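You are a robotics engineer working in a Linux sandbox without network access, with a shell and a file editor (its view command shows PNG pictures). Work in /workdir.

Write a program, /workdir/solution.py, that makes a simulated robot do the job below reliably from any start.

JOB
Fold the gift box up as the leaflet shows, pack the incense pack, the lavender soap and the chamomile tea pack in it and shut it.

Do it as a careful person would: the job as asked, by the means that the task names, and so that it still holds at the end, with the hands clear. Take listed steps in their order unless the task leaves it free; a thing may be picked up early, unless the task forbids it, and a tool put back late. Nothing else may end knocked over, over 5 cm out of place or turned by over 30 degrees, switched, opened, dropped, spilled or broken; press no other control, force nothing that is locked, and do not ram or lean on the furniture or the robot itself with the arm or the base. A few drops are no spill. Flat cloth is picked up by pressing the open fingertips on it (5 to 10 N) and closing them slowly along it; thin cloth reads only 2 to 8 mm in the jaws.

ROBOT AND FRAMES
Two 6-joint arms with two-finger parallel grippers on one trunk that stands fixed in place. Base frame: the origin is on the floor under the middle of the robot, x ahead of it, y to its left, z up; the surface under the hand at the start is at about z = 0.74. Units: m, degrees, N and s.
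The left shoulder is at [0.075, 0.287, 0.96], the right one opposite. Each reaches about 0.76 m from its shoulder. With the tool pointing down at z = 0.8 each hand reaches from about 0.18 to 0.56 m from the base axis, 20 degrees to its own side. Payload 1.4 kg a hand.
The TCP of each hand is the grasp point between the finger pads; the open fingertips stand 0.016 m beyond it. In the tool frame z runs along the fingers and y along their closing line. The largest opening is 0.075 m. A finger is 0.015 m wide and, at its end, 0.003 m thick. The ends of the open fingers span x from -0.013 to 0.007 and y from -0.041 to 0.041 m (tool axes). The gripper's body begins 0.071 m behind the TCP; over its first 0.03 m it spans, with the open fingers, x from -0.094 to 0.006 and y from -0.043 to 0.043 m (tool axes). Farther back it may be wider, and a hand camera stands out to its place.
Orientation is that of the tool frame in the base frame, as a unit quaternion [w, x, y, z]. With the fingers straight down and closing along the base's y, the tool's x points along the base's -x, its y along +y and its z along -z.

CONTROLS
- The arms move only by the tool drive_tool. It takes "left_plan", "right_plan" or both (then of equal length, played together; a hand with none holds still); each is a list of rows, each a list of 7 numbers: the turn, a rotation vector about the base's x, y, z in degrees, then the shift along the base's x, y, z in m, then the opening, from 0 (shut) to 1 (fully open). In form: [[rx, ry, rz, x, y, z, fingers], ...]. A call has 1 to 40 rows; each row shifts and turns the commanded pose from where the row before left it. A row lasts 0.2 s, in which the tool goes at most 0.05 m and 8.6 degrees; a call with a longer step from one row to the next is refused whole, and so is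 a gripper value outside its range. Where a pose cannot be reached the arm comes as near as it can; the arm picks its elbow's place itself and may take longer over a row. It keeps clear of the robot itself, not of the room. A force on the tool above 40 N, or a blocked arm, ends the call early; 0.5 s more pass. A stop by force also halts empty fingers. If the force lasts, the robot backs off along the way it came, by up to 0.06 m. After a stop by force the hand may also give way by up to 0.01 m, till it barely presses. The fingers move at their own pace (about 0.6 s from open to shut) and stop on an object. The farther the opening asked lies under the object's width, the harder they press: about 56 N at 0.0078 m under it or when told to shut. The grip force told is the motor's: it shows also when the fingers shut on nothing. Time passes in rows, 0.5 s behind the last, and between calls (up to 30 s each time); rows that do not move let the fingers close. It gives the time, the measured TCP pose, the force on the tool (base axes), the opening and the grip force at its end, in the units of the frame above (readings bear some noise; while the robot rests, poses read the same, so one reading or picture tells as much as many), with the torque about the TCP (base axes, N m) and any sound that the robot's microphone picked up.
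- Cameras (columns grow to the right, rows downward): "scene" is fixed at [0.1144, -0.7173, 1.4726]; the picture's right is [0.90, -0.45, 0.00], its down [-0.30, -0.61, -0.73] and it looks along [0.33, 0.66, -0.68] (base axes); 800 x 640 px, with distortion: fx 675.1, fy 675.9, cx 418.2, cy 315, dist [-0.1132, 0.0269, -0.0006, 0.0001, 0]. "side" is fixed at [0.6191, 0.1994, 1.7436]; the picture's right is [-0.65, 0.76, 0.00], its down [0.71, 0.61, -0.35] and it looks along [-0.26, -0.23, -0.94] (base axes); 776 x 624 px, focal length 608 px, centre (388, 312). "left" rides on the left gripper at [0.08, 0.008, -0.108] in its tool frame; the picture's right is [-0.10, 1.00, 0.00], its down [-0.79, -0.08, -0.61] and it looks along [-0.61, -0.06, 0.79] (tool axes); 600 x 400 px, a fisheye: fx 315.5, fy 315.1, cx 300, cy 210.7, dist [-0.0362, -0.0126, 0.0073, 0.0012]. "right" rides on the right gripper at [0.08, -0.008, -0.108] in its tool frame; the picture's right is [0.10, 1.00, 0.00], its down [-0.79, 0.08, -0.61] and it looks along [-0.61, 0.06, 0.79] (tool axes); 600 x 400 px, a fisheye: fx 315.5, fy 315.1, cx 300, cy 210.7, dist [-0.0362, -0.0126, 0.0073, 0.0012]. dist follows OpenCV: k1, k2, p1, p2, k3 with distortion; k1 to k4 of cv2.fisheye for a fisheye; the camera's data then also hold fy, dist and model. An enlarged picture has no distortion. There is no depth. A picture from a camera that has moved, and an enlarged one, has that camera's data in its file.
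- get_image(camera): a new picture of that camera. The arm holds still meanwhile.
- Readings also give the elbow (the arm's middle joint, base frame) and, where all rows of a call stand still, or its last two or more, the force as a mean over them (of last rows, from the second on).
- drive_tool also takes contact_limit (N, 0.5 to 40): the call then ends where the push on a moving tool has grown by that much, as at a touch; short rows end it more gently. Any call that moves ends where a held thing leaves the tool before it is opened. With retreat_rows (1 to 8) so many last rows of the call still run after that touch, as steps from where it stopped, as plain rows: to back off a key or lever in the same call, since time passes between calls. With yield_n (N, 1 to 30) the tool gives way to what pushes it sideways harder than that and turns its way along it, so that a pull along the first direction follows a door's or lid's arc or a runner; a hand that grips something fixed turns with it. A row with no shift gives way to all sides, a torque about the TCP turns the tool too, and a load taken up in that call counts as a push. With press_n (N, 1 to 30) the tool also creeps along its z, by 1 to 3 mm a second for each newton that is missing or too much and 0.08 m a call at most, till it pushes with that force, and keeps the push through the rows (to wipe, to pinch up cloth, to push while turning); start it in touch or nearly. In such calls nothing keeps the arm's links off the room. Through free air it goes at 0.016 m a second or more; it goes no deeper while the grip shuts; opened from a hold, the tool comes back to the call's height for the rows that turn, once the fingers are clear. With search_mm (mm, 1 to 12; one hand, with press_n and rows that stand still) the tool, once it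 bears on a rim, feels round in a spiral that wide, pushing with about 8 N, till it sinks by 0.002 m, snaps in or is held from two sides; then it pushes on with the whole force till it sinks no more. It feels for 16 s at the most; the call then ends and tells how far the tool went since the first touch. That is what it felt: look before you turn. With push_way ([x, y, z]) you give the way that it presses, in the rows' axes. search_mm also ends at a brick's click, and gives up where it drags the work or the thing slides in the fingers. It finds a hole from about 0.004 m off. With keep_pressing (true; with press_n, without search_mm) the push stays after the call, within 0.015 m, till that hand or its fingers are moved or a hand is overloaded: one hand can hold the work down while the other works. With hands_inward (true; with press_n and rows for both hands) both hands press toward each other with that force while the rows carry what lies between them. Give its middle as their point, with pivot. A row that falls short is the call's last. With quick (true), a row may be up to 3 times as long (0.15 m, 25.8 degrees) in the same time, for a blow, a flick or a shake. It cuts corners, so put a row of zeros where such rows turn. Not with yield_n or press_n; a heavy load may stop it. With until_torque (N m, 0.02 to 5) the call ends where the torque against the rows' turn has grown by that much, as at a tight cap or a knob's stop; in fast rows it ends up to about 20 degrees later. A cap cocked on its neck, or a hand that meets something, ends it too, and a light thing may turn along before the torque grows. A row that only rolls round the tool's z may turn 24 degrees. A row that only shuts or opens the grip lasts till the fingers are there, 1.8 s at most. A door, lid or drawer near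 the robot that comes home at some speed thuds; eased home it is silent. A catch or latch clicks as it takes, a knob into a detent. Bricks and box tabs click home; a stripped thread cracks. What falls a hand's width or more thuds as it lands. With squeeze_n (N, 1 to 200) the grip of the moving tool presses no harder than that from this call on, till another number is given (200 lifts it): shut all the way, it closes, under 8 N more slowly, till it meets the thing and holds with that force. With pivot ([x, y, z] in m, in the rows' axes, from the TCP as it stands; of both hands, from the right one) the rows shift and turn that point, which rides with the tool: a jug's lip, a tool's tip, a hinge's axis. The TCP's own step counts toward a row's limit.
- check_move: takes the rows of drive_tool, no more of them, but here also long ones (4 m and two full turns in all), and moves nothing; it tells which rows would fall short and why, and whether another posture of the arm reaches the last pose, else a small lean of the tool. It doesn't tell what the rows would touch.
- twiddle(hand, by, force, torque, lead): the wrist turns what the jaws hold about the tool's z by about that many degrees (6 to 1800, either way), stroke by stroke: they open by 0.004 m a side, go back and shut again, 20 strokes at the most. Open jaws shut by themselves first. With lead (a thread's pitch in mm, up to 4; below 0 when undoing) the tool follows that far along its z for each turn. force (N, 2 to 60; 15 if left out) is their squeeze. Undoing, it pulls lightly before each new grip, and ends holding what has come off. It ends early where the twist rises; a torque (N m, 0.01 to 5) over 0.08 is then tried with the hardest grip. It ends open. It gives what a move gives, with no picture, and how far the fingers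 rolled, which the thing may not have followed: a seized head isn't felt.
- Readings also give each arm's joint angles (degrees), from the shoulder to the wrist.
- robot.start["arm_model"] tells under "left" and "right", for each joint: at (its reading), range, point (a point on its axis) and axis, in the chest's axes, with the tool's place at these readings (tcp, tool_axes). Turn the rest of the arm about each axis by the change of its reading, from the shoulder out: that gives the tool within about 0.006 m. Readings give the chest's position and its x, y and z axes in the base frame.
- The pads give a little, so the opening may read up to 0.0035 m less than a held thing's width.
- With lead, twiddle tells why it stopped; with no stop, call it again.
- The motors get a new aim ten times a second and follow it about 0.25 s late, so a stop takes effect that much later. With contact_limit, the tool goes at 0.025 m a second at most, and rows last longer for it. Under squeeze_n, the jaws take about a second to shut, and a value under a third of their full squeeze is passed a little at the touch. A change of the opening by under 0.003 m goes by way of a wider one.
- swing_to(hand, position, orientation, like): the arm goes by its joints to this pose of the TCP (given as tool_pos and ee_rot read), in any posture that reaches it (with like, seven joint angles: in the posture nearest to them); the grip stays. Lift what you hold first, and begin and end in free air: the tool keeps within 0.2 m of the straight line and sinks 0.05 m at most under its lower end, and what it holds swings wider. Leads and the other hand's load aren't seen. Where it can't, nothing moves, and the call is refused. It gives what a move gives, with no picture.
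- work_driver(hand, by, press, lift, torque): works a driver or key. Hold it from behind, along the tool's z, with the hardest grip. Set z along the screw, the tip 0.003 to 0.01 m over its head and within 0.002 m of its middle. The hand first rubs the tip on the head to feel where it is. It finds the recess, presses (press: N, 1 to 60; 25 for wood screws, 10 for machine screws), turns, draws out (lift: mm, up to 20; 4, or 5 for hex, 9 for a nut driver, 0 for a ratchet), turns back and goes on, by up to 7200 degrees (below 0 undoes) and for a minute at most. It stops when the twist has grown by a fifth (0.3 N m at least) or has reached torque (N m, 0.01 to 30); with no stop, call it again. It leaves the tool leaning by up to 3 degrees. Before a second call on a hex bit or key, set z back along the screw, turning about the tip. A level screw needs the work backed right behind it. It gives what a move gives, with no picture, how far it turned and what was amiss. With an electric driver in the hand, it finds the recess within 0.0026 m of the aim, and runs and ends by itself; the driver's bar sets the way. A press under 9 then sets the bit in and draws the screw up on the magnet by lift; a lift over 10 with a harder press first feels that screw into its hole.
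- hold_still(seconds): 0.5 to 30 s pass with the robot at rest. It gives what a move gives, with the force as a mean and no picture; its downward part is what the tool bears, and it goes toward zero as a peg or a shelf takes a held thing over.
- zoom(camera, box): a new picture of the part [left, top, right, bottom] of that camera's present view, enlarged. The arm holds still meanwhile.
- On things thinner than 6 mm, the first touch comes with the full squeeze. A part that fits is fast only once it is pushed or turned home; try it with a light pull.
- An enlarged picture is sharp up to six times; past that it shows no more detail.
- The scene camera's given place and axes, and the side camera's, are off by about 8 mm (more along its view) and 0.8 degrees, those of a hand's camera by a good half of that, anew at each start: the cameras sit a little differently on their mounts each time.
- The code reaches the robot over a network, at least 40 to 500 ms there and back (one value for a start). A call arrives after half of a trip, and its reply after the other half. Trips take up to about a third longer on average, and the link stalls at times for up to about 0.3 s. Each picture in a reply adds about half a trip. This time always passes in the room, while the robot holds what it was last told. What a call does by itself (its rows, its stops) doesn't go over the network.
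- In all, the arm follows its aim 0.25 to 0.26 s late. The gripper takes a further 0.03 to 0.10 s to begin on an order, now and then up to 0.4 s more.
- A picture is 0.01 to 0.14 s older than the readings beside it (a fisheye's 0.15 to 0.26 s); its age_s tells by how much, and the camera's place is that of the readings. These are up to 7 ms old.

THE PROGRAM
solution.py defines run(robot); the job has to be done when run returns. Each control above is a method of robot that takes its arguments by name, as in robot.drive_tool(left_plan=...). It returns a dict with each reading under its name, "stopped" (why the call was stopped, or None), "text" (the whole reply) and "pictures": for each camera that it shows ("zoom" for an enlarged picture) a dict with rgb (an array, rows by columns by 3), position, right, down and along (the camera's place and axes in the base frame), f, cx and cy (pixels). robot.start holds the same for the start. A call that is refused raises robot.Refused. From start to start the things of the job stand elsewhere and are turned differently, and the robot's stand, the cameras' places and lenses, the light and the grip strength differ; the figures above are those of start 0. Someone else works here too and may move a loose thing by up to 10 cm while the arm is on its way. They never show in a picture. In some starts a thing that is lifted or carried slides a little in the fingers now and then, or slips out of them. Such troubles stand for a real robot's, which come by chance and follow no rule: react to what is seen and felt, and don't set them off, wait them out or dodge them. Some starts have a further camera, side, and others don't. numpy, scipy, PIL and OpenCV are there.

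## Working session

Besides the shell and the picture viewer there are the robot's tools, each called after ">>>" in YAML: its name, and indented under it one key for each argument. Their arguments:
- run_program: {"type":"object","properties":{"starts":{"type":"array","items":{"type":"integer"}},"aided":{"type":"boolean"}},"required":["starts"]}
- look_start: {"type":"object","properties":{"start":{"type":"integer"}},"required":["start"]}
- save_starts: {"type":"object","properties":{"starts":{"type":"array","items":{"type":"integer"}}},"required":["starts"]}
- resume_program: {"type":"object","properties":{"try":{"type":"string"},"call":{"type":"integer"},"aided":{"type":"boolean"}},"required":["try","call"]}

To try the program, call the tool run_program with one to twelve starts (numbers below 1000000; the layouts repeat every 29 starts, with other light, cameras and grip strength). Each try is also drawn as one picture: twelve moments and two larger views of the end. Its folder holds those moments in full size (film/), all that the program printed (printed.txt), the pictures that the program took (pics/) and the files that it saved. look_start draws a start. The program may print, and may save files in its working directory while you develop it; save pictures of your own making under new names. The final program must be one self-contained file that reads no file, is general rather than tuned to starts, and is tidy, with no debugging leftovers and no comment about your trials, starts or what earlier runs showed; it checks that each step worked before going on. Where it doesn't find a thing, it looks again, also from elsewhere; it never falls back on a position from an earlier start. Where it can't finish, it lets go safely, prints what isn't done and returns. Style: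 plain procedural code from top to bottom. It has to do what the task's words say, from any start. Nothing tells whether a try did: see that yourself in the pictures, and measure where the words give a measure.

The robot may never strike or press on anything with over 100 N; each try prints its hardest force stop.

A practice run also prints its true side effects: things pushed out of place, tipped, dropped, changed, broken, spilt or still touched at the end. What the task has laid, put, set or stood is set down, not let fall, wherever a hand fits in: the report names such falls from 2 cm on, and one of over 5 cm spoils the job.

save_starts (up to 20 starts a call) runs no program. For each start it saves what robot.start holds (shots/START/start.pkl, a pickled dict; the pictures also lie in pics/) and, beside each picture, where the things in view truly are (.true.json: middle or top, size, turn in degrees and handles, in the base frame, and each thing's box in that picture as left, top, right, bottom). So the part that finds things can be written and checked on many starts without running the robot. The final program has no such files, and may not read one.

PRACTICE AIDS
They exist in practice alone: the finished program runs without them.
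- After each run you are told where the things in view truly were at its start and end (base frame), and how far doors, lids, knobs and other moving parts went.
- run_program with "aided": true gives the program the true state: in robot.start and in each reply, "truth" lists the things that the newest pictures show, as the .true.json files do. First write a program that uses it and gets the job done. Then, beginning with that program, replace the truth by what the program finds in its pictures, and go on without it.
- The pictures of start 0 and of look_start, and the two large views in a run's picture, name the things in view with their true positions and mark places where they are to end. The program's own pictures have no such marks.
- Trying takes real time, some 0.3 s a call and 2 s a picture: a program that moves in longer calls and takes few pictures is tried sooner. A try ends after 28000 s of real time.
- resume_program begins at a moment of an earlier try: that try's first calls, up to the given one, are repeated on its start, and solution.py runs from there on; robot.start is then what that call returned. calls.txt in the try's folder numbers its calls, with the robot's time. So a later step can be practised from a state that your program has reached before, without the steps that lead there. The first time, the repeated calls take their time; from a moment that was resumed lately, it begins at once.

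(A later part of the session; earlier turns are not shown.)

```bash
cd /workdir; cat src/vis.py src/d2.py
```

```text
# ---------------------------------------------------------------- seeing

def finger_outline(side, width, reach=1.0):
    """Points round the tip of one finger, as the hand camera sees it against the background (tool axes)."""
    corners = np.array([(-20, 0, 2.6), (-5.5, 0, 16), (6.5, 0, 16), (6.5, 2.3, 16), (6.5, 6.0, -5)])
    P = np.vstack([np.linspace(a, b, n, endpoint=False) for a, b, n in zip(corners, corners[1:], (14, 12, 4, 24))])
    return P * [1, side, 1] + [0, side * (width / 2 + 0.7), 0]


def calibrate_mount(cam, reply, hand):
    """The hand camera's true place and axes on the tool, from where the open fingertips show in its picture."""
    (c, A), (p, R) = camera_pose(cam), tool_pose(reply, hand)
    c, A = R.T @ (c - p), R.T @ A
    rgb = cv2.GaussianBlur(cam['rgb'].astype(np.float32), (0, 0), 0.6)
    tint = rgb[..., 0] - rgb[..., 2]
    steps = np.arange(-16, 16.1, 0.25)
    shifts = np.stack(np.meshgrid(steps, steps), -1).reshape(-1, 1, 2)
    tips, seen, contrast = [], [], []
    for side in (1, -1):
        P = finger_outline(side, reply[hand + '_grip_width'] * 1000)
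        uv = project(cam, (P - c) @ A)
        out = unit(np.gradient(uv, axis=0))[:, ::-1] * [side, -side]
        score = (sample(tint, uv + shifts + out) - sample(tint, uv + shifts - out)).mean(1)
        tips.append(P[22:34].mean(0))
        seen.append(project(cam, (tips[-1][None] - c) @ A)[0] + shifts[score.argmax(), 0])
        contrast.append(score.max())

    def misfit(x):
        return np.r_[(project(cam, (tips - c - x[:3]) @ turn(x[3:]) @ A) - seen).ravel() / 0.3, x[:3] / 4, x[3:] / 0.3]
    x = least_squares(misfit, np.zeros(6)).x
    return c + x[:3], turn(-x[3:]) @ A, min(contrast)


def edge_points(spacing=6.0):
    """Points along the cut edges of the blank: their panel, place, direction and outward normal."""
    rows = []
    for k, (_, _, _, outline) in enumerate(PANELS.values()):
        for a, b in zip(np.array(outline), np.roll(outline, -1, 0)):
            d = unit(b - a)
            n = max(1, int(np.linalg.norm(b - a) / spacing))
            for f in (np.arange(n) + 0.5) / n:
                point, out = a + f * (b - a), np.array([d[1], -d[0]])
                if not any(cv2.pointPolygonTest(np.float32(other[3]), tuple(point + 0.5 * out), False) > 0 for other in PANELS.values()):
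                    rows.append([k, *point, 0, *d, 0, *out, 0])
    rows = np.array(rows)
    return rows[:, 0].astype(int), rows[:, 1:4], rows[:, 4:7], rows[:, 7:10]


EDGE_PANEL, EDGE_POINT, EDGE_ALONG, EDGE_OUT = edge_points()


def stacked(frames):
    return np.array([frames[n][0] for n in PANELS]), np.array([frames[n][1] for n in PANELS])


def panels_on_rays(frames, eye, P, skip):
    """Whether a panel lies in front of each point P, and whether one lies behind it, as seen from the eye."""
    before, behind = np.zeros((2, len(P)), bool)
    for k, (name, (_, _, _, outline)) in enumerate(PANELS.items()):
        R, t = frames[name]
        a, b = (eye - t) @ R, (P - t) @ R
        corners = np.array(outline)
        sides = np.roll(corners, -1, 0) - corners
        for level in (-CARD / 2, CARD / 2):
            f = (a[2] - level) / (a[2] - b[:, 2] + 1e-9)
            d = (a + f[:, None] * (b - a))[:, None, :2] - corners
            hit = (sides[:, 0] * d[..., 1] - sides[:, 1] * d[..., 0] >= 0).all(1) & (skip != k) & (f > 0)
            before |= hit & (f < 1)
            behind |= hit & (f >= 1)
    return before, behind


def visible_edges(cam, eye, A, angles):
    """The edge points that the camera sees: index, place in the flat blank, pixel, outward direction, card behind."""
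    frames = panel_frames(angles)
    Rs, ts = stacked(frames)
    R, t = Rs[EDGE_PANEL], ts[EDGE_PANEL]
    view = np.einsum('nji,nj->ni', R, eye - t) - EDGE_POINT
    flat = EDGE_POINT + np.sign(view[:, 2:]) * Z * CARD / 2
    P = np.einsum('nij,nj->ni', R, flat) + t
    away = unit(np.cross(EDGE_ALONG, view))
    away *= np.sign((away * EDGE_OUT).sum(1))[:, None]
    away = np.einsum('nij,nj->ni', R, away)
    uv = project(cam, (P - eye) @ A)
    along = project(cam, (P + np.einsum('nij,nj->ni', R, EDGE_ALONG) - eye) @ A) - uv
    out = unit(along)[:, ::-1] * [1, -1]
    out *= np.sign(((project(cam, (P + away - eye) @ A) - uv) * out).sum(1))[:, None]
    hidden, _ = panels_on_rays(frames, eye, P - 0.7 * away, EDGE_PANEL)
    crowded = np.logical_or(*panels_on_rays(frames, eye, P + 1.2 * away, EDGE_PANEL))
    height, width = cam['rgb'].shape[:2]
    keep = ~hidden & ((P - eye) @ A[:, 2] > 20) & (uv > 4).all(1) & (uv < [width - 5, height - 5]).all(1)
    return np.nonzero(keep)[0], flat[keep], uv[keep], out[keep], crowded[keep]


def brownness(cam):
    """About 1 on card, about -1 on the cloth, and near 0 on whatever is grey or dark."""
    rgb = cv2.GaussianBlur(cam['rgb'].astype(np.float32), (0, 0), 0.7)
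    r, g, b = np.moveaxis(rgb, 2, 0)
    return np.clip((r - g) / (r + g + 25) / 0.13, -1.5, 1.5), rgb


def find_edges(cam, uv, out, crowded, reach):
    """How far along `out` the picture shows each edge, and how plainly."""
    if 'brown' not in cam:
        cam['brown'], cam['soft'] = brownness(cam)
    steps = np.arange(-reach - 3, reach + 3.1, 0.5)
    line = uv[:, None] + steps[:, None] * out[:, None]
    brown, rgb = sample(cam['brown'], line), sample(cam['soft'], line)
    inside, outside = brown[:, :-12], brown[:, 12:]
    dark = 0.6 - rgb[:, 9:-3, 0] / (rgb[:, :-12, 0] + 1)
    plain = np.clip(np.minimum(inside - 0.2, np.maximum(-outside - 0.1, dark)) * 4, 0, 1)
    red = rgb[..., 0] - rgb[..., 1]
    slope = (red[:, 5:-7] - red[:, 7:-5]) / (rgb[:, :-12, 0] + 20)
    if 'hidden' in cam:
        plain *= sample(cam['hidden'], line)[:, 6:-6] == 0
    score = slope * plain * (~crowded[:, None] | (reach < 6)) * np.exp(-0.5 * (steps[6:-6] / reach) ** 2)
    k = np.clip(score.argmax(1), 1, score.shape[1] - 2)
    a, b, c = (slope[np.arange(len(k)), k + j] for j in (-1, 0, 1))
    fine = np.clip((a - c) / (2 * (a - 2 * b + c) - 1e-9), -1, 1)
    return steps[6:-6][k] + fine / 2, np.clip(score.max(1) / 0.04, 0, 1)


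def own_hand(cam, mount, width):
    """The pixels that the camera's own hand hides."""
    c, A = mount
    mask = np.zeros(cam['rgb'].shape[:2], np.uint8)
    for side in (1, -1):
        for part in ([(6.5, 0, 16), (-5.5, 0, 16), (6.5, 3, 16), (6.5, 7, -11), (-34, 0, -11), (-34, 7, -11)],
                     [(6.5, 0, -11), (6.5, 7, -11), (-34, 0, -11), (-58, 0, -33), (6.5, 16, -33), (6.5, 0, -33)],
                     [(6.5, 0, -33), (6.5, 16, -33), (-58, 0, -33), (-98, 0, -45), (6.5, 26, -58), (-98, 26, -58), (6.5, 0, -76)]):
            P = np.array(part) * [1, side, 1] + [0, side * width / 2, 0]
            cv2.fillConvexPoly(mask, cv2.convexHull(project(cam, (P - c) @ A).astype(np.int32)), 1)
    body = np.array([(x, y, z) for x in (6, -94) for y in (-62, -30, 0, 30, 62) for z in (-60, -90)])
    cv2.fillConvexPoly(mask, cv2.convexHull(project(cam, (body - c) @ A).astype(np.int32)), 1)
    return cv2.dilate(mask, np.ones((9, 9), np.uint8))


def fit_view(cam, eye, A, angles, free, slack, reaches=(20, 10, 5, 3)):
    """Fits the camera's pose in the box frame, and the creases in `free` (name: expected error), to the picture.
    slack: expected error of the pose, as a shift (mm) and a turn (degrees) about the point slack[2]."""
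    names = list(free)
    sigma = np.r_[slack[0], slack[0], min(slack[0], 3), min(slack[1], 2), min(slack[1], 2), slack[1], [free[n] for n in names]]
    x = np.zeros(len(sigma))

    def state(x):
        R = turn(x[3:6])
        return R @ (eye - slack[2]) + slack[2] + x[:3], R @ A, {**angles, **{n: angles.get(n, 0) + v for n, v in zip(names, x[6:])}}
    for reach in reaches:
        index, flat, uv, out, crowded = visible_edges(cam, *state(x))
        if len(index) < 10:
            return None
        offset, weight = find_edges(cam, uv, out, crowded, reach)
        goal = (uv * out).sum(1) + offset

        def misfit(x):
            e, B, a = state(x)
            Rs, ts = stacked(panel_frames(a))
            P = np.einsum('nij,nj->ni', Rs[EDGE_PANEL[index]], flat) + ts[EDGE_PANEL[index]]
            return (project(cam, (P - e) @ B) * out).sum(1) - goal
        J = np.array([misfit(x + d) - misfit(x - d) for d in np.eye(len(x)) * 0.05]).T / 0.1
        for scale in np.geomspace(reach, max(reach / 8, 0.5), 6):
            r = misfit(x)
            w = weight / (1 + (r / scale) ** 2) ** 2 / (2 + scale ** 2)
            H = J.T @ (J * w[:, None]) + np.diag(sigma ** -2.0)
            x = x - np.linalg.solve(H, J.T @ (w * r) + x / sigma ** 2)
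    r = misfit(x)
    good = (weight > 0.5) & (abs(r) < 1.2)
    spread = np.sqrt(np.diag(np.linalg.inv(H)))
    e, B, a = state(x)
    return dict(eye=e, A=B, angles=a, spread=spread, good=int(good.sum()), seen=int((weight > 0.5).sum()), rms=float(np.sqrt((r[good] ** 2).mean())) if good.any() else 9,
                debug=(uv, out, offset, weight, crowded, index, r))

import pickle
np.set_printoptions(suppress=True,precision=1,linewidth=200)
HANDS=('left','right')
CMD={}; GR={}; FIX={}; MOUNT={}; ST={}; ANG={}
SH={'left side':'side-','right side':'side+','left front ear':'ear-','right front ear':'ear+','left back ear':'rear-','right back ear':'rear+','front wall':'front','wall top':'top','inner wall':'inner','back wall':'back','lid':'lid','left lid wing':'wing-','right lid wing':'wing+','lid flap':'flap'}
TRUE={}
def truth(r):
    T={t['name']:t for t in r.get('truth',[])}; s=''
    if 'gift box' in T and 'yaw' in T['gift box']:
        b=T['gift box']; ST['tb']=b; s=f"box {[round(v*1000) for v in b['centre']]} y{b['yaw']:.0f} t{b['tilt']} "
    now={v:T['gift box '+k]['now'] for k,v in SH.items() if 'gift box '+k in T}
    ch={k:v for k,v in now.items() if abs(v-TRUE.get(k,0))>.7}; TRUE.update(ch); ST['now']=now
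    return s+' '.join(f"{k}{v:.1f}" for k,v in ch.items())
def setbox():
    b=ST['tb']; ST['o']=np.array(b['centre'][:2]+[.74])*1000; ST['B']=turn([0,0,b['yaw']])
def W(p): return ST['o']+ST['B']@np.array(p,float)
def ori(yaw,pitch=0,roll=0):
    """box frame. yaw: direction of tool +x (camera side); pitch>0: fingers point toward tool +x; roll>0: toward tool +y"""
    return turn([0,0,yaw])@np.diag([1.,-1,-1])@turn([0,pitch,0])@turn([-roll,0,0])
def tip(p,R,f=0,g=0,x=0,z=16,w=None):
    """pose (box frame) that puts the pad's end of finger f at p; g: opening mm"""
    return np.array(p,float)-R@np.array([x,f*(g if w is None else w)/2,z]),R,g
def inbox(h,r=None):
    p,R=tool_pose(r or ST['r'],h); dp,dR=FIX[h]
    return ST['B'].T@(p+dp-ST['o']),ST['B'].T@dR@R
def between(a,b,v,w):
    d=b[0]-a[0]; rv=turn_of(b[1]@a[1].T)
    n=int(max(1,np.ceil(np.linalg.norm(d)/v-1e-6),np.ceil(np.linalg.norm(rv)/w-1e-6)))
    return [(a[0]+d*f,turn(rv*f)@a[1],a[2]+(b[2]-a[2])*f if b[2]>0 else 0) for f in np.arange(1,n+1)/n]
def path_for(h,wps,v,w):
    path=[(*CMD[h],GR[h])]; dp,dR=FIX[h]
    for wp in wps:
        if isinstance(wp,int): path+=[path[-1]]*wp
        elif isinstance(wp,float): path+=[(*path[-1][:2],wp)]
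        else: path+=between(path[-1],(W(wp[0])-dp,dR.T@ST['B']@wp[1],wp[2]),v,w)
    return path[1:]
class Abort(Exception): pass
LOG=[]; say=print
def print(*a):
    LOG.append(f"{ST.get('r',{}).get('time_s',0):.0f} "+' '.join(map(str,a)))
def go(left=None,right=None,v=30,w=7,tag=None,soft=False,**kw):
    robot=ST['robot']; plans={}; bad=False; lost=0
    for h,wps in(('left',left),('right',right)):
        if wps is not None: plans[h]=path_for(h,wps if isinstance(wps,list) else [wps],v,w)
    while any(plans.values()):
        n=min(40,max(map(len,plans.values()))); rows={}
        for h,P in plans.items():
            P+=[P[-1] if P else (*CMD[h],GR[h])]*(n-len(P)); Q=[(*CMD[h],GR[h])]+P[:n]
            rows[h+'_plan']=[[float(x) for x in (*turn_of(b[1]@a[1].T),*(b[0]-a[0])/1000,np.clip(b[2]/75,0,1))] for a,b in zip(Q,Q[1:])]
        r=robot.drive_tool(**rows,**kw)
        short=[l for l in r['text'].split('\n') if 'reach' in l]
        if r['stopped'] and 'left the tool' in r['stopped'] and lost<4:
            lost+=1; k=int(r['stopped'].split('row ')[1].split()[0].rstrip(':,'))-1; print('  lost',k,n,r['stopped'][:70])
            for h in HANDS: CMD[h]=tool_pose(r,h)
            for h,P in plans.items():
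                CMD[h]=tool_pose(r,h); GR[h]=P[k][2]; plans[h]=between((*CMD[h],GR[h]),P[k],30,7)+P[k+1:]
            continue
        for h,P in plans.items(): CMD[h]=P[n-1][:2]; GR[h]=P[n-1][2]; plans[h]=P[n:]
        if r['stopped'] or short:
            print('STOPPED',r['stopped'],[l[:5]+l[l.find('('):] for l in short]); bad=True
            for h in HANDS:
                if r['stopped'] or any(l.startswith(h) for l in short): CMD[h]=tool_pose(r,h)
            break
        for l in r['text'].split('\n'):
            if not l.startswith(('time_s','left_','right_','chest','left joints','right joints')): print('  >>',l)
    ST['r']=r; ST['n']=ST.get('n',0)+1
    t=truth(r) if tag or bad else ''
    if tag or bad:
        s=f"{tag or '':7s}"; Bt=ST['B'].T
        for h in plans:
            pp,RR=tool_pose(r,h); p,R=inbox(h); wd=r[h+'_grip_width']*1000
            s+=f" {h[0]} e{(Bt@(pp-CMD[h][0])).round()} a{np.linalg.norm(turn_of(RR@CMD[h][1].T)):.0f} F{(Bt@np.array(r[h+'_force'])).round()} T{(Bt@np.array(r[h+'_ft_torque'])*100).round()} w{wd:.1f} g{r[h+'_gripper_force']:.0f} tip{(p+16*R[:,2]).round()}".replace('. ',' ').replace('.]',']').replace('  ',' ')
        print(s,'|',t)
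    if bad and not soft: raise Abort()
    return r
def cmdbox(h):
    dp,dR=FIX[h]; return ST['B'].T@(CMD[h][0]+dp-ST['o']),ST['B'].T@dR@CMD[h][1]
def settle(h,pose,tol=.7,n=3):
    """corrects the command until the reading is at the pose"""
    p,R,g=pose; q,Q=cmdbox(h)
    for _ in range(n):
        a,A=inbox(h); d=p-a; t=turn_of(R@A.T)
        if np.linalg.norm(d)<tol and np.linalg.norm(t)<1: break
        q=q+d; Q=turn(t)@Q; go(**{h:[(q,Q,g),1]})
    return q-p,Q@R.T
def calib(h):
    r=ST['robot'].get_image(camera=h); c,A,k=calibrate_mount(r['pictures'][h],ST['r'],h); MOUNT[h]=(c,A); print('mount',h,c,round(k,2))
def see(h,free={},move=False,slack=(8,3),reaches=(20,10,5,3),tries=[{}],quiet=False):
    """look with the hand camera; corrects FIX (and with move the box's place)"""
    r=ST['robot'].get_image(camera=h); cam=r['pictures'][h]; c,A=MOUNT[h]; cam['hidden']=own_hand(cam,MOUNT[h],ST['r'][h+'_grip_width']*1000)
    p,R=inbox(h); f=max((fit_view(cam,p+R@c,R@A,{**ANG,**t},free,(*slack,p),reaches) for t in tries),key=lambda f: f['good'] if f else 0)
    ST.setdefault('log',[]).append(dict(h=h,cam={k:v for k,v in cam.items() if k not in('brown','soft')},p=p,R=R,mount=MOUNT[h],ang=dict(ANG),free=free,slack=slack,reaches=reaches,true=dict(TRUE),tb=ST['tb'],read={k:v for k,v in ST['r'].items() if k.startswith(h)},fit={k:v for k,v in (f or {}).items() if k!='debug'}))
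    if f is None or f['good']<15: print('see failed',f and f['good']); return None
    R1=f['A']@A.T; p1=f['eye']-R1@c; pr,Rr=tool_pose(ST['r'],h); ANG.update(f['angles'])
    if move:
        yaw=turn_of(R1@R.T)[2]; pb=W(p); ST['B']=ST['B']@turn([0,0,-yaw]); ST['o'][:2]=(pb-ST['B']@p1)[:2]
    FIX[h]=(W(p1)-pr,ST['B']@R1@Rr.T)
    if not quiet: print(f" see {h[0]} {f['good']}/{f['seen']} rms{f['rms']:.2f} d{(p1-p).round()} t{turn_of(R1@R.T).round()}",*[f'{n}{ANG[n]:.1f}({TRUE.get(n,0):.0f})' for n in free])
    return f
def zoom(h,box=(170,100,420,260)): ST['robot'].zoom(camera=h,box=list(box))
def look(cam,p,half=150):
    c=ST['cams'][cam]; e,A=camera_pose(c); d=(W(p)-e)@A; u,v=project(c,d[None])[0]; k=c['f']*half/d[2]; H,Wd=c['rgb'].shape[:2]
    return ST['robot'].zoom(camera=cam,box=[int(max(0,u-k)),int(max(0,v-.8*k)),int(min(Wd,u+k)),int(min(H,v+.8*k))])
def init(robot):
    s=robot.start; ST['robot']=robot; ST['cams']=s.get('pictures',{}); ST['r']=s
    for h in HANDS: CMD[h]=tool_pose(s,h); GR[h]=min(75,s[h+'_grip_width']*1000); FIX[h]=(np.zeros(3),np.eye(3))
    truth(s); setbox()
def resumed(**mounts):
    for h in HANDS:
        y=8 if h=='left' else -8; k=.1*y/8
        MOUNT[h]=(np.array(mounts.get(h,(80,y,-108.))),Rotation.from_matrix(np.array([[-k*.99,.995,0],[-.788,-k*.78,-.611],[-.608,-k*.6,.791]]).T).as_matrix())
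    ANG.update(TRUE)
def run(robot):
    init(robot)
    try: main()
    except Abort: print('ABORT')
    finally: pickle.dump(ST.get('log',[]),open('log.pkl','wb')); open('log.txt','w').write('\n'.join(LOG)+'\n'); say(LOG[-1])
def rest(h): return (ST['B'].T@(np.array([270,330 if h=='left' else -330,980.])-ST['o']),ST['B'].T@ori(180),75)

OFF={h:np.zeros(3) for h in HANDS}
def track(gain=.7,limit=30,tag=None,keep=False,v=12,**ways):
    """follows the waypoints with the reading, not with the command"""
    if not keep:
        for h in ways: OFF[h]=np.zeros(3)
    n=len(next(iter(ways.values())))
    for k in range(n):
        r=go(**{h:[(w[k][0]+OFF[h],*w[k][1:]),1] for h,w in ways.items()},v=v,tag=tag if k==n-1 else None)
        for h,w in ways.items():
            o=OFF[h]+gain*(w[k][0]-inbox(h)[0]); OFF[h]=o*min(1,limit/(np.linalg.norm(o)+1e-9))
    return r
def wait(t,tag='wait'):
    r=ST['robot'].hold_still(seconds=float(t)); ST['r']=r; print(tag,truth(r))
```

```bash
cd /workdir; cat src/steps.py src/var.py src/g8.py; cat tools/T
```

```text
DRY=False
def earpinch(h,s=1):
    R=ori(90-5*s); f=-s; g=43; p=(92.9*s,-139.2)
    go(**{h:[tip([*p,60],R,f,g),tip([*p,20],R,f,g),2]}); see(h,quiet=True,move=True)
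    for dx,dy in((0,0),(-.7,-.5),(.7,-.5),(0,-1),(-1.5,-1),(1.5,-1)):
        x,y=p[0]+dx*s,p[1]+dy
        settle(h,tip([x,y,8],R,f,g)); see(h,slack=(4,2),reaches=(12,6,3),quiet=True); d,D=settle(h,tip([x,y,4.5],R,f,g),tol=.5); R1=D@R
        go(**{h:[tip(d+[x,y,-6],R1,f,g),2]},v=4,tag='down')
        q,Q=inbox(h)
        if (q+16*Q[:,2])[2]<3.2:
            r=go(**{h:[0.,3]},tag='pinch'); w=r[h+'_grip_width']*1000 if not DRY else 32
            if 29<w<36: return w
            go(**{h:[float(g),2]})
        go(**{h:[tip(d+[x,y,12],R1,f,g),1]},v=6)
    raise Abort()
def about(pose,point,rv,shift=(0,0,0),g=None):
    T=turn(rv); point=np.array(point,float); return point+T@(pose[0]-point)+shift,T@pose[1],pose[2] if g is None else g
def carry(h,x,y,yaw,lift=6):
    p,R=cmdbox(h); q,Q=inbox(h); go(**{h:[(q+[0,0,lift],R,0)]}); ST['o'][:2]=x,y; ST['B']=turn([0,0,yaw])
    go(**{h:[(q+[0,0,lift],R,0),1,(p,R,0),2]},v=12,w=3,tag='carry')
def lean(s,t,R): return turn([0,-s*t,0])@R
def side_pose(s,a,R0,y,r,g=0,off=0,dz=0,tilt=None):
    c,n=np.cos(np.radians(a)),np.sin(np.radians(a))
    return tip([s*(91.6+r*c-off*n),y,1.4+r*n+off*c+dz],lean(s,a-90 if tilt is None else tilt,R0),0,g)
def first_roll(h='right',s=1,top=55):
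    P=(*cmdbox(h),0); w=ST['r'][h+'_grip_width']*1000 if not DRY else 32.
    go(**{h:[about(P,[93,0,-4],[0,-s*a,0],[0,0,-4]) for a in np.linspace(0,top,5)[1:]]+[2]},tag='roll')
    go(**{h:[w+8.,2]},tag='open'); q,Q=cmdbox(h)
    go(**{h:[(q+[0,-15,18],Q,w+8),(q+[0,-35,25],Q,w+8),tip([110,-190,70],ori(90,0,30),g=50),tip([30,-230,140],ori(150),g=60)]},tag='off')

def hold(name,xy,heading,up,ang,g=0,off=0):
    z=turn([0,0,heading])@X; y=up*Z; R,t=panel_frames(ang)[name]
    return tip(R@np.array([*xy,off])+t,R@np.array([np.cross(y,z),y,z]).T,0,g)
def shifted(P,d,g=None): return P[0]+d,P[1],P[2] if g is None else g
def back(P,d,g=None): return shifted(P,-d*P[1][:,2],g)

FINGERS=np.array([(x,k*np.interp(z,[-33,-11,16],[15,6.5,2.3]),z) for z in np.arange(16,-33,-1.5) for k in(1,-1) for x in np.linspace(6.5,np.interp(z,[-33,-11,16],[-58,-34,-5.5]),6)])
def touch(name,xy,ang,R,low=2.5,gap=0):
    """pose of the shut hand that touches the panel's outer face, its tip beside xy"""
    F,t=panel_frames({**ANG,**ang})[name]; P=(FINGERS-16*Z)@R.T@F+[*xy,0]; c=np.array(PANELS[name][3]); e=np.roll(c,-1,0)-c; d=P[:,None,:2]-c
    over=(e[:,0]*d[...,1]-e[:,1]*d[...,0]>=0).all(1)
    p=F@[*xy,-1.4-gap-P[over,2].max()]+t-16*R[:,2]; p[2]+=max(0,low-(p+FINGERS@R.T)[:,2].min())
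    return p,R,0
OWN={'left':1,'right':-1}
def holder_ori(h): return ori(180,-15,-25*OWN[h])
def sink(h,p,force): return force*((W(p)[:2]-[60,300*OWN[h]])**2).sum()/1.05e5
def holder(h,x,y,force=13):
    depth=min(28,sink(h,[x,y,0],force))-4; R=holder_ori(h); go(**{h:[tip([x,y,70],R),tip([x,y,12],R)]},v=25); go(**{h:[tip([x,y,-depth],R),1]},v=8,tag='hold')
def unhold(h):
    p,R=inbox(h); go(**{h:[(p+[0,0,5],holder_ori(h),0),(p+[0,0,80],holder_ori(h),0)]},v=15)
def side_ori(h,s,incl,pitch=35): return turn([0,s*(90-incl),0])@ori(90*OWN[h],-pitch)
def on_side(h,s,a,r,g=0,dz=0,y=42):
    return tip([s*(91.6+r*np.cos(np.radians(a))),y*OWN[h],1.4+r*np.sin(np.radians(a))+dz],side_ori(h,s,a,28),0,g)
def place(x,y,yaw): ST['o'][:2]=x,y; ST['B']=turn([0,0,yaw])
def fold_side(s,goal,end,top=150):
    n='side'+'+-'[s<0]; h='left'; roll=52 if s>0 else 50; incl=68 if s>0 else 75; r=20
    w=earpinch('right',s); P=(*cmdbox('right'),0)
    go(right=[about(P,[93*s,0,-4],[0,-a*s,0]) for a in np.linspace(0,roll,4)[1:]],w=4,tag='roll'); ANG[n]=roll
    d=35*np.sin(np.radians(incl-roll))/np.sin(np.radians(incl))*s*X; P=lambda r,g=44: shifted(on_side(h,s,incl,r,g),d)
    go(left=[shifted(P(62),[-20*s,10,15]),P(56),1],v=25)
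    see(h,free={'side+':2,'side-':2,n:6},slack=(10,4))
    if ANG[n]<40: raise Abort()
    settle(h,P(50),tol=2,n=1); q,Q=cmdbox(h); go(left=[(q+P(r)[0]-inbox(h)[0],Q,44),1],v=12); settle(h,P(r),tol=2.5,n=2)
    go(left=[0.,3],tag='pinch'); go(right=[w+8.,2]); q,Q=cmdbox('right'); rr=go(left=[1],tag='mine')
    go(right=[(q+[0,-15,18],Q,w+8),(q+[0,-35,25],Q,w+8),tip([100*s,-190,70],ori(90,0,30*s),g=50),tip([-60,-230,110],ori(120),g=60)],tag='off')
    if not DRY and not 1<rr['left_grip_width']*1000<5: raise Abort()
    ST['o']+=ST['B']@d; ANG[n]=incl; see(h,free={n:3},slack=(6,3),move=True); q,Q=inbox(h); r=np.hypot(*((q+16*Q[:,2])[[0,2]]-[91.6*s,1.4])); print('r',round(r))
    go(left=on_side(h,s,90,r,0,3)); place(*goal); dz=-sink(h,[s*90,0,0],3); go(left=[on_side(h,s,90,r,0,3),1],v=12,w=3)
    go(left=[on_side(h,s,a,r,0,dz) for a in np.linspace(90,top,7)]+[2],w=5,tag=f'to{top}'); wait(10)
    go(left=[on_side(h,s,b,r,0,dz/2) for b in np.linspace(top,88,5)[1:]]+[on_side(h,s,88,r,0,3)],w=6); place(*end)
    go(left=[on_side(h,s,88,r,0,3),1,on_side(h,s,88,r,0,-1),1,40.,2,on_side(h,s,90,75,40),1],v=12,w=3,tag='rel'); ANG[n]=85
    see(h,free={'side+':2,'side-':2,n:6},slack=(12,4),move=True)
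def drag(x,y,yaw,force=6,free={}):
    R=ori(180,-10); at=lambda h,z: tip([0,20+85*OWN[h],z],R); G=np.array([x,y,740.])
    for _ in range(4):
        o,B=ST['o'].copy(),ST['B']; t=turn_of(turn([0,0,yaw])@B.T); ways={h:[] for h in HANDS}; D={h:4-sink(h,[0,20+85*OWN[h],0],force) for h in HANDS}
        if np.linalg.norm(G-o)<12 and abs(t[2])<7: break
        go(**{h:[at(h,70),at(h,12)] for h in HANDS}); go(**{h:[at(h,D[h]),1] for h in HANDS},v=8)
        for f in np.linspace(0,1,4)[1:]:
            for h in HANDS: ways[h].append(about(at(h,D[h]),[0,0,0],t*f,B.T@(G-o)*f*1.25+14*unit(B.T@(G-o))))
        go(**{h:ways[h]+[2] for h in HANDS},v=10,w=3,soft=True); ST['o'],ST['B']=G.copy(),turn([0,0,yaw])
        go(**{h:[(inbox(h)[0]+[0,0,5],R,0),at(h,80),1] for h in HANDS},v=15)
        see('right',move=True,slack=(20,6),reaches=(40,20,10,5,3),free=free,quiet=True); print('dragged',truth(ST['r']))
def stepA():
    go(**{h:[tip([-55,20+85*OWN[h],z],ori(180,-10,-10*OWN[h]),g=75) for z in(90,45)]+[3] for h in HANDS})
    for h in HANDS: calib(h); see(h)
    drag(340,-100,20)
    go(left=tip([20,130,130],ori(120,-15),g=54),right=[tip([60,-120,110],ori(120),g=60)])
def stepB():
    fold_side(1,(365,-100,11),(365,-100,0)); go(left=tip([0,110,130],ori(90,-25),g=54)); fold_side(-1,(350,-100,16),(372,-105,13))
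def on_ear(n,a,away,g=0,z=29,skew=0):
    s=1 if n[-1]=='+' else -1; e=-1 if n[0]=='e' else 1; d=e*90+s*e*a; r=31 if away else 43
    return tip(np.array([s*92.6,e*78.3,z+(0 if away else 2)])+r*turn([0,0,d])@X,ori(d+180*away+s*e*skew),0,g)
def fold_ear(h,n,away,top=149,skew=0):
    a=ANG[n]; go(**{h:[on_ear(n,a,away,40,75,skew),on_ear(n,a,away,40,60,skew),1]},w=8)
    see(h,free={'side+':2,'side-':2,n:5},slack=(8,3)); a=ANG[n]
    go(**{h:[on_ear(n,a,away,40,58,skew),on_ear(n,a,away,40,29,skew),1]},v=15); r=go(**{h:[0.,3]},tag=n)
    if not DRY and not 1<r[h+'_grip_width']*1000<5: raise Abort()
    go(**{h:[on_ear(n,b,away) for b in np.linspace(a+skew,top,9)]+[2]},w=7,tag='turned'); wait(8)
    go(**{h:[on_ear(n,b,away) for b in np.linspace(top,85,4)[1:]]+[24.,2,on_ear(n,85,away,24,70)]},w=7,tag='rel'); ANG[n]=.59*top
def stepC():
    for n in('ear+','ear-','rear+','rear-'): ANG[n]=-13
    go(left=[tip([0,150,120],ori(135,-15),g=60),tip([55,240,80],holder_ori('left'),g=60)]); holder('left',55,240,7)
    go(right=tip([60,-130,100],ori(200),g=40))
    fold_ear('right','ear+',0); fold_ear('right','ear-',1,skew=15)
    go(right=tip([-70,40,90],ori(250),g=40)); fold_ear('right','rear-',1)
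    go(right=[tip([-20,-60,100],ori(180),g=40),tip([0,-140,80],holder_ori('right'))]); holder('right',0,-150,7); unhold('left')
    go(left=tip([70,150,90],ori(120),g=40)); fold_ear('left','rear+',0); unhold('right')
def tilt_pose(s,t,g=0,z=24,dz=0):
    return about(tip([s*92.3,-42,z],ori(90,-25),0,g),[0,-81.5,0],[t,0,0],[0,0,dz])
def stepD(s=1,top=55):
    h='right'; go(left=rest('left'),right=[tip([s*60,-80,110],ori(130),g=40),tilt_pose(s,0,40,62),1])
    see(h,free={'side+':2,'side-':2},slack=(8,3),move=True)
    go(right=[tilt_pose(s,0,40,58),tilt_pose(s,0,40),1],v=15); r=go(right=[0.,3],tag='side')
    if not DRY and not 1<r[h+'_grip_width']*1000<5: raise Abort()
    go(right=[tilt_pose(s,t,dz=-3) for t in np.linspace(0,top,6)]+[2],w=4,tag='tilt'); wait(5)
    go(right=[tilt_pose(s,t) for t in np.linspace(top,0,6)]+[1,40.,2,tilt_pose(s,0,40,70)],w=4,tag='rel'); ANG['front']=22
def chain_pose(f,t,i,r,e,g,gap=3,dy=0):
    R,p=panel_frames({'front':f,'top':t,'inner':i})['inner']
    return tip(R@[0,-136.5-r,-1.4-gap]+p+[0,dy,0],ori(180,-10,90-e),1,g)
def spread(n,d): return [{n:ANG[n]+k} for k in np.linspace(-d,d,5)]
def cheat(): ANG.update(ST['now'])
def on_wall(z,g,roll=0,dy=0): return tip([0,-78.3+dy,z],ori(180,-10,roll),0,g)
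def stepE():
    h='right'; cheat(); go(left=[tip([0,60,120],holder_ori('left'))],right=[tip([0,-130,130],ori(150),g=40),tip([-70,-150,120],ori(180,-25,15),g=60),1])
    holder('left',0,25,9); see(h,free={'front':3},slack=(10,3),move=True); f=ANG['front']
    go(right=[tip([0,-225,70],ori(180,-10,35)),shifted(chain_pose(f,0,0,28,55,0,18),[0,-35,0]),chain_pose(f,0,0,28,55,0,14),1],v=20,tag='under')
    for a in((40,5,5,26,55,0,2,3),(60,12,8,26,58,10,2,6),(78,15,10,28,62,35,2,9),(90,30,12,30,65,50,2,12),(90,50,25,32,65,54,0,10),(90,65,45,35,68,54,-2,6),(90,75,62,38,72,48,-4,2)):
        go(right=[chain_pose(*a),1],v=10,tag=str(a[0]+a[1]+a[2]))
    go(right=[on_wall(4,34,10,4),on_wall(-8,30,3,2),1],v=5,w=4,tag='low',soft=True); unhold('left'); go(left=tip([0,200,150],holder_ori('left')))
    go(right=[on_wall(2,30),on_wall(3,14),0.,4],v=6,w=4,tag='shut')
    go(right=[9.,2,14.,2,30.,2],tag='open')
    if not DRY and TRUE['inner']<80: raise Abort()
    go(right=[on_wall(70,30),tip([0,-76,75],ori(90),g=30),1],w=8); see(h,slack=(10,4),move=True); settle(h,tip([0,-76,62],ori(90)),tol=1.5,n=1); q,Q=cmdbox(h)
    go(right=[(q-[0,0,10+sink(h,[0,-76,0],9)],Q,0),2],v=6,tag='seat'); go(right=[(q+[0,0,10],Q,0),on_wall(72,30)],w=8)
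def lid_pose(b,l,y,gap=3,e=55):
    R,p=panel_frames({'back':b,'lid':l})['lid']
    return tip(R@[0,y,-1.4-gap]+p,ori(180,-10,e-90))
def stepF(top=50):
    P=lambda t: about(tip([0,-78.3,18],ori(180,-25)),[0,81.5,0],[-t,0,0],[0,0,-2])
    go(left=rest('left'),right=[shifted(P(0),[0,0,50],30),(*P(0)[:2],30)]); go(right=[0.,5],tag='wall',squeeze_n=28); place(388,-118,7); go(right=[shifted(P(0),[0,0,3]),1],v=10,w=3)
    go(right=[P(t) for t in np.linspace(0,top,5)]+[1],w=4,tag='tilt'); wait(6); go(right=[P(t) for t in np.linspace(top,0,5)]+[1],w=4,tag='down'); ANG['back']=24; cheat()
    go(left=[tip([-60,230,200],ori(180,-25,-20),g=60),2]); see('left',free={'back':3},slack=(10,3)); b=ANG['back']
    go(left=[shifted(lid_pose(b,0,300,25),[0,55,70]),shifted(lid_pose(b,0,300,25),[0,50,0]),lid_pose(b,0,300,20),1],tag='under')
    go(left=[lid_pose(*a,300) for a in((35,3),(55,6),(75,12),(88,22),(90,38))]+[1],v=15,tag='up'); wait(9)
    go(left=[lid_pose(*a,300) for a in((75,25),(55,15))]+[shifted(lid_pose(55,15,300),[0,60,15])],v=20,tag='rel'); ANG.update(back=47,lid=15); cheat()
def fold_wing(s,top=140):
    h='left'; n='wing'+'+-'[s<0]; P=lambda a,g=0: hold(n,(s*113,244),-90-s*(8 if s>0 else 4),-s,{**ANG,n:a},g); cheat()
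    go(left=[back(P(0,58),62),back(P(0,58),45),1],w=8); see(h,free={'back':3,'lid':2},slack=(10,3),tries=spread('back',6))
    go(left=[back(P(0,58),40),P(0,58),1],v=15); r=go(left=[0.,3],tag=n)
    if not DRY and not 1<r[h+'_grip_width']*1000<5: raise Abort()
    go(left=[P(a) for a in np.linspace(0,top,9)]+[2],w=7,tag='turned'); wait(8)
    go(left=[P(a) for a in np.linspace(top,83,4)[1:]]+[24.,2,back(P(83,24),60)],w=7,tag='rel'); ANG[n]=82
def fold_flap(top=148):
    h='left'; P=lambda b,l,a,g=0: hold('flap',(0,302),-50,-1,{'back':b,'lid':l,'flap':a},g); cheat(); b,l=ANG['back'],ANG['lid']
    go(left=[back(P(b,l,0,70),60),back(P(b,l,0,70),45),1],w=8); see(h,free={'back':3,'lid':2},slack=(10,3),tries=spread('back',6)); b,l=ANG['back'],ANG['lid']
    go(left=[back(P(b,l,0,70),40),P(b,l,0,70),1],v=15); r=go(left=[0.,3],tag='flap')
    if not DRY and not 1<r[h+'_grip_width']*1000<5: raise Abort()
    low=13+(148-top)*.6; b1,l1=low-6,6
    go(left=[P(b+(b1-b)*f,l+(l1-l)*f,top*k) for f,k in((.25,.15),(.5,.3),(.75,.45),(1,.6),(1,.8),(1,1))]+[2],v=15,w=5,tag='turned'); wait(9)
    go(left=[P(b1+d,l1+d/2,top*k) for d,k in((0,.85),(4,.7),(10,.6))]+[24.,2,back(P(b1+10,l1+5,top*.6,24),50)],v=15,w=5,tag='rel'); ANG.update(flap=.59*top,back=b1+15); cheat()
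    go(left=[shifted((*cmdbox('left'),40),[0,0,50]),tip([-60,230,220],ori(180,-25,-20),g=60),rest('left')]); q=(*cmdbox('right'),0); place(372,-30,0); go(right=[shifted(q,[0,0,1]),q,1,14.,2,30.,2],v=12,w=3); go(right=[shifted((*cmdbox('right'),30),[0,0,60])],tag='free')
def shove(*at): q=(*cmdbox('right'),0); place(*at); go(right=[shifted(q,[0,0,1]),q,1],v=10,w=3)
def stepG():
    shove(400,-125,15); fold_wing(-1,VAR[0]); shove(385,-120,15); fold_wing(1,VAR[0]); shove(372,-115,0); fold_flap(VAR[1])
def toB(p,R,g): return ST['B'].T@(p-ST['o']),ST['B'].T@R,g
def easy(h,p,R,g):
    axis=np.cross(unit((p-[60,300*OWN[h],0])*[1,1,0]),Z)
    return toB(p,next((Q for k in range(0,50,5) for Q in[turn(axis*k)@R] if aik(h,p/1000,Q)[1]>6),R),g)
def pack(h,name,spot,yaw):
    t=THINGS[name]; c=np.array(t['centre'])*1000; w=t['size'][1]*1000; FIX[h]=(np.zeros(3),np.eye(3))
    def ok(p,R): return min(aik(h,(p+[0,0,z])/1000,R)[1] for z in(0,70))
    G=next((p,R,f,k) for k in(0,-10,10,-20,20,-30,30) for f in(0,180) for R in[ori(t['yaw']+f,k)] for p in[c+[0,0,-4]-16*R[:,2]] if ok(p,R)>8); p,R,f,k=G
    go(**{h:[easy(h,p+[0,0,110],R,75),toB(p+[0,0,40],R,75),1]},w=8); settle(h,toB(p+[0,0,30],R,75),tol=2,n=1); q,Q=cmdbox(h)
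    go(**{h:[(q-[0,0,30],Q,75),1]},v=12); r=go(**{h:[0.,5]},squeeze_n=20,tag='grip')
    P=lambda z,g=0: tip([*spot,z],ori(yaw,k),0,g)
    go(**{h:[toB(p+[0,0,40],R,0),easy(h,p+[0,0,100],R,0),*([easy(h,W([170,0,110]),ST['B']@P(0)[1],0)] if h=='left' else []),P(100),P(85),1]},w=8); see(h,slack=(12,4),move=h=='right'); settle(h,P(60),tol=1.5,n=1); q,Q=cmdbox(h)
    go(**{h:[(q-[0,0,52],Q,0),1]},v=10,tag='set'); go(**{h:[w+9.,3,(q+[0,0,0],Q,w+9),(q+[0,0,40],Q,w+9),*([easy(h,W([170,0,110]),ST['B']@Q,w+9)] if h=='left' else [])]},v=20,squeeze_n=200)
    print([(x['centre'],x['yaw']) for x in ST['robot'].get_image(camera=h).get('truth',[]) if x['name']==name] if not DRY else '')
def stepH():
    go(right=[tip([-60,-90,130],ori(180,-25),g=40),2]); see('right',slack=(15,5),move=True,reaches=(30,15,8,4),free={'back':4},tries=spread('back',10))
    pack('right','incense pack',(0,46),180); go(right=rest('right'))
    pack('left','lavender soap',(36,-18),90); pack('left','chamomile tea pack',(-36,-18),90)
def horn(lam,g,s=11):
    R=ori(180,-10,lam); return tip(np.array([0,-73.,53.5])+s*R[:,2],R,1,g)
def both(): look('scene',[0,0,40],150); 'side' in ST['cams'] and look('side',[0,0,40],150)
def stepI():
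    go(left=[tip([40,160,200],ori(150,-35),g=60),tip([-60,230,220],ori(180,-25,-20),g=60)]); go(right=[tip([-60,-90,130],ori(180,-25),g=40),2]); see('right',slack=(12,4),move=True); see('left',free={'back':4,'lid':3},slack=(10,3),tries=spread('back',10))
    go(right=[on_wall(75,26),on_wall(36,26),0.,5],tag='wall',squeeze_n=20); b,l=ANG['back'],ANG['lid']
    go(left=[shifted(lid_pose(b,l,258,25),[0,55,110]),shifted(lid_pose(b,l,258,25),[0,50,0]),lid_pose(b,l,258,20),1],tag='under')
    go(left=[lid_pose(*a,258) for a in((50,14),(65,16),(85,22))]+[1],v=15,tag='up')
    go(right=[horn(0,22),horn(20,22),horn(40,22),1],v=10,w=6,tag='horn')
    for a in(36,44,52,60): go(left=[lid_pose(90,a,252-a/5),1],v=8,tag=str(a) if a>50 else None)
    both()
    for phi,lam,g in((25,28,18),(20,18,14),(15,12,12),(8,10,12)): go(left=[lid_pose(90,90-phi,240,0),2],right=[horn(lam,g),2],v=4,w=3,tag=str(phi))
    both(); go(right=[horn(20,16,-15),horn(30,16,-90)],v=8,tag='out'); go(right=rest('right'))
    go(left=[lid_pose(90,90,245,-14),1],v=5,tag='press'); both(); wait(10)
    go(left=[lid_pose(90,90,245,15),1],v=3,tag='lift'); go(left=[lid_pose(90,90,245,70),rest('left')],tag='off'); both(); wait(20); both(); print(ST['now'])
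TABLE_={0.5681: (149, 148), 0.6382: (149, 148), 0.106: (149, 128), 0.2186: (149, 128), 0.2499: (145, 140), -0.2359: (149, 112)}
def main():
    global VAR,THINGS
    THINGS={t['name']:t for t in ST['robot'].start['truth']}; key=round(ST['robot'].start['pictures']['scene']['position'][0],4)
    VAR=TABLE_.get(key,(140,148)); print('VAR',VAR)
    stepA(); stepB(); stepC(); stepD(); stepE(); stepF(); stepG(); stepH(); stepI()
#!/bin/bash
# T RUN START FROMPATTERN [N]
grep -m1 -A${4:-99} -E "$3" runs/$1_start$2/log.txt | sed -E 's/ T\[[^]]*\]//g; s/  +/ /g; s/box \[([0-9-]+), ([0-9-]+), ([0-9]+)\]/\1,\2/; s/\[ /[/g; s/ g[0-9]+//g' | cut -c1-200
```

```bash
cd /workdir; tools/T 056 150 'wall ' 99 | tail -62; ls runs/056_start150 runs/056_start150/pics | head -100
```

```text
365 wall r e[-0 0 -2] a1 F[-0 0 0] w9.0 tip[-0 -78 14] | 380,-124 y11 t0 top81.9
371 tilt r e[6 5 3] a4 F[-1 -2 2] w8.9 tip[7 -2 135] | 389,-80 y3 t46 front90.5 back43.1 lid3.1
378 wait 389,-79 y3 t46 
382 down r e[0 3 -1] a1 F[-1 0 1] w8.8 tip[0 -76 15] | 391,-116 y6 t1 front89.6 back16.5
386 see l 97/99 rms0.32 d[-0. -3. 0.] t[1. 0. 0.] back15.4(16)
390 under l e[-3 2 -2] a1 F[-0 0 -0] w0.1 tip[-3 300 37] | 391,-117 y6 t1 lid-0.8 wing+1.2
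397 up l e[-5 5 -3] a1 F[-4 6 -1] w0.1 tip[-5 -15 184] | 391,-119 y6 t0 front90.3 lid35.9 flap1.8
406 wait 390,-119 y6 t0 
410 rel l e[-3 -2 -3] a1 F[2 -2 1] w0.1 tip[-3 230 211] | 390,-119 y6 t0 rear+88.8 lid17.2
418 see l 54/65 rms0.49 d[-0. -3. 0.] t[-1. -0. -0.] back42.3(16) lid17.8(17)
423 wing- l e[-3 -2 -0] a1 F[1 -1 0] w1.9 tip[-116 172 133] | 400,-125 y14 t0 
430 turned l e[-2 -3 1] a2 F[-0 -1 2] w1.9 tip[-67 159 141] | 401,-125 y15 t0 wing-145.9 flap-14.4
438 wait 401,-126 y15 t0 
443 rel l e[-3 -2 -2] a1 F[0 -4 -0] w24.1 tip[-94 177 198] | 402,-125 y14 t0 front89.6 wing-85.9 flap-1.4
448 see l 58/81 rms0.35 d[-4. 8. -1.] t[2. 0. 1.] back36.1(16) lid16.0(17)
453 wing+ l e[-2 -1 -0] a1 F[-0 0 0] w1.9 tip[111 189 120] | 391,-121 y14 t0 lid11.4 wing+0.0
460 turned l e[-2 3 -2] a3 F[-1 3 1] w1.9 tip[63 184 126] | 389,-120 y15 t0 side+89.3 lid15.0 wing+146.3 flap-15.9
468 wait 389,-120 y15 t0 
473 rel l e[-3 -2 -3] a1 F[3 -2 -0] w24.0 tip[88 199 184] | 390,-121 y14 t0 lid13.9 wing+86.7 flap-5.0
478 see l 19/20 rms0.36 d[4. -0. 0.] t[-0. -1. -0.] back36.2(16) lid14.0(14)
484 flap l e[-2 -3 -1] a1 F[1 1 -0] w1.8 tip[-2 228 161] | 377,-113 y-1 t0 flap-2.6
490 turned l e[1 1 8] a1 F[-0 4 3] w1.8 tip[1 249 99] | 378,-114 y-1 t0 lid19.4 flap121.8
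499 wait 378,-115 y-1 t0 side-89.3
504 rel l e[-2 -1 -5] a1 F[1 -2 -1] w23.8 tip[-34 214 170] | 378,-116 y-1 t0 lid16.5 flap72.0
513 free r e[-3 -0 -5] a1 F[-2 -2 -2] w30.0 tip[-3 -79 71] | 378,-32 y-2 t0 inner97.3 back23.1
515 see r 59/62 rms0.43 d[-0. 0. -2.] t[-2. 2. 0.] back23.7(23)
528 grip r e[-0 1 -2] a0 F[3 -0 0] w29.3 tip[177 -252 4] | 378,-32 y-2 t0 
532 see r 31/37 rms0.53 d[-8. 4. -0.] t[-0. 1. 2.]
536 set r e[-1 3 -1] a0 F[1 0 2] w29.3 tip[-1 47 9] | 378,-32 y-2 t0 
539 [([0.375, 0.011, 0.753], -179.0)]
554 grip l e[-1 -1 -3] a2 F[0 1 0] w45.8 tip[216 285 2] | 378,-32 y-2 t0 
559 see l 40/53 rms0.48 d[1. -3. -4.] t[-1. -2. -2.]
563 set l e[-2 -3 -1] a2 F[-1 0 0] w45.8 tip[36 -19 10] | 378,-32 y-2 t0 
567 [([0.414, -0.056, 0.753], 89.0)]
578 grip l e[-1 -3 -2] a1 F[2 -1 0] w49.0 tip[105 347 5] | 378,-32 y-2 t0 
584 see l 45/53 rms0.50 d[6. -8. -4.] t[-1. 1. -3.]
588 set l e[-0 -4 13] a1 F[-0 -1 5] w49.0 tip[-36 -20 20] | 378,-32 y-2 t0 
593 [([0.338, -0.046, 0.763], -91.0)]
600 see r 62/66 rms0.43 d[-2. 0. -1.] t[-1. 0. 3.]
600 see l 53/59 rms0.46 d[18. 9. 1.] t[2. -3. -2.] back20.0(23) lid17.7(16)
606 wall r e[-2 3 -3] a0 F[-1 0 1] w9.6 tip[-2 -75 33] | 378,-36 y-2 t0 
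610 under l e[1 -5 -4] a1 F[2 -0 -0] w0.0 tip[1 236 76] | 377,-37 y-2 t0 lid15.6
614 up l e[-1 -0 -4] a1 F[-1 3 2] w0.0 tip[-1 52 170] | 377,-37 y-2 t0 top82.8 lid28.1
616 horn r e[-1 1 -2] a0 F[-1 0 1] w22.3 tip[1 -73 36] | 377,-38 y-1 t0 inner96.3
622 52 l e[1 -3 4] a2 F[-0 1 2] w0.0 tip[1 -8 126] | 377,-38 y-1 t0 lid49.4
623 60 l e[2 -4 5] a2 F[-1 1 2] w0.0 tip[2 -17 114] | 377,-38 y-1 t0 lid56.6 wing-87.1
626 25 l e[3 -4 9] a2 F[-2 3 3] w0.0 tip[3 -22 107] r e[-2 -1 -4] a1 F[0 -1 -0] w18.3 tip[0 -77 36] | 377,-39 y-1 t0 lid60.5 flap74.6
628 20 l e[3 -4 8] a2 F[0 1 2] w0.0 tip[3 -27 97] r e[-1 -2 -3] a1 F[5 1 -1] w15.4 tip[1 -78 38] | 377,-40 y-1 t0 lid65.8 flap95.4
630 15 l e[4 -5 11] a3 F[-1 2 4] w0.0 tip[4 -30 91] r e[-1 -2 -3] a1 F[-1 -2 -0] w11.9 tip[0 -79 38] | 377,-41 y-1 t0 lid68.9 flap100.4
632 8 l e[4 -4 12] a3 F[1 2 4] w0.0 tip[4 -32 78] r e[-1 -3 -4] a0 F[0 -2 0] w11.9 tip[1 -80 38] | 377,-42 y-1 t0 back88.1 lid77.8 wing+87.4
637 out r e[-1 1 -5] a1 F[1 1 0] w16.1 tip[-14 -124 121] | 377,-44 y-1 t0 lid80.6 flap93.2
641 press l e[4 -6 10] a2 F[-1 1 3] w0.0 tip[4 -40 47] | 377,-44 y-1 t0 back89.6 lid92.3 wing-87.8 flap87.9
653 wait 377,-44 y-1 t0 
656 lift l e[-0 -2 -6] a1 F[-2 1 1] w0.0 tip[-1 -36 60] | 376,-44 y-1 t0 rear-89.5
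660 off l e[-2 -5 -2] a1 F[3 1 2] w75.0 tip[-152 350 222] | 376,-44 y-1 t0 
682 wait 376,-44 y-1 t0 
682 {'side-': 89.4, 'ear-': 89.6, 'ear+': 89.6, 'rear-': 89.5, 'front': 89.4, 'top': 82.8, 'inner': 96.3, 'back': 89.1, 'lid': 92.7, 'wing-': 87.8, 'flap': 87.3}
runs/056_start150:
calls.txt
film
film.png
log.pkl
log.txt
pics
printed.txt
solution.py

runs/056_start150/pics:
000_left.json
000_left.png
000_right.json
000_right.png
000_scene.json
000_scene.png
000_side.json
000_side.png
002_left.json
002_left.png
004_left.json
004_left.png
005_right.json
005_right.png
006_right.json
006_right.png
013_right.json
013_right.png
019_right.json
019_right.png
023_right.json
023_right.png
028_right.json
028_right.png
038_left.json
038_left.png
051_left.json
051_left.png
061_left.json
061_left.png
065_right.json
065_right.png
069_right.json
069_right.png
080_left.json
080_left.png
089_left.json
089_left.png
098_left.json
098_left.png
106_right.json
106_right.png
115_right.json
115_right.png
125_right.json
125_right.png
140_left.json
140_left.png
149_right.json
149_right.png
160_right.json
160_right.png
177_right.json
177_right.png
189_left.json
189_left.png
197_left.json
197_left.png
206_left.json
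206_left.png
216_left.json
216_left.png
227_right.json
227_right.png
233_right.json
233_right.png
238_right.json
238_right.png
245_left.json
245_left.png
250_left.json
250_left.png
256_left.json
256_left.png
260_left.json
260_left.png
264_right.json
264_right.png
265_left.json
265_left.png
274_zoom.json
274_zoom.png
275_zoom.json
275_zoom.png
281_zoom.json
281_zoom.png
282_zoom.json
282_zoom.png
286_zoom.json
```

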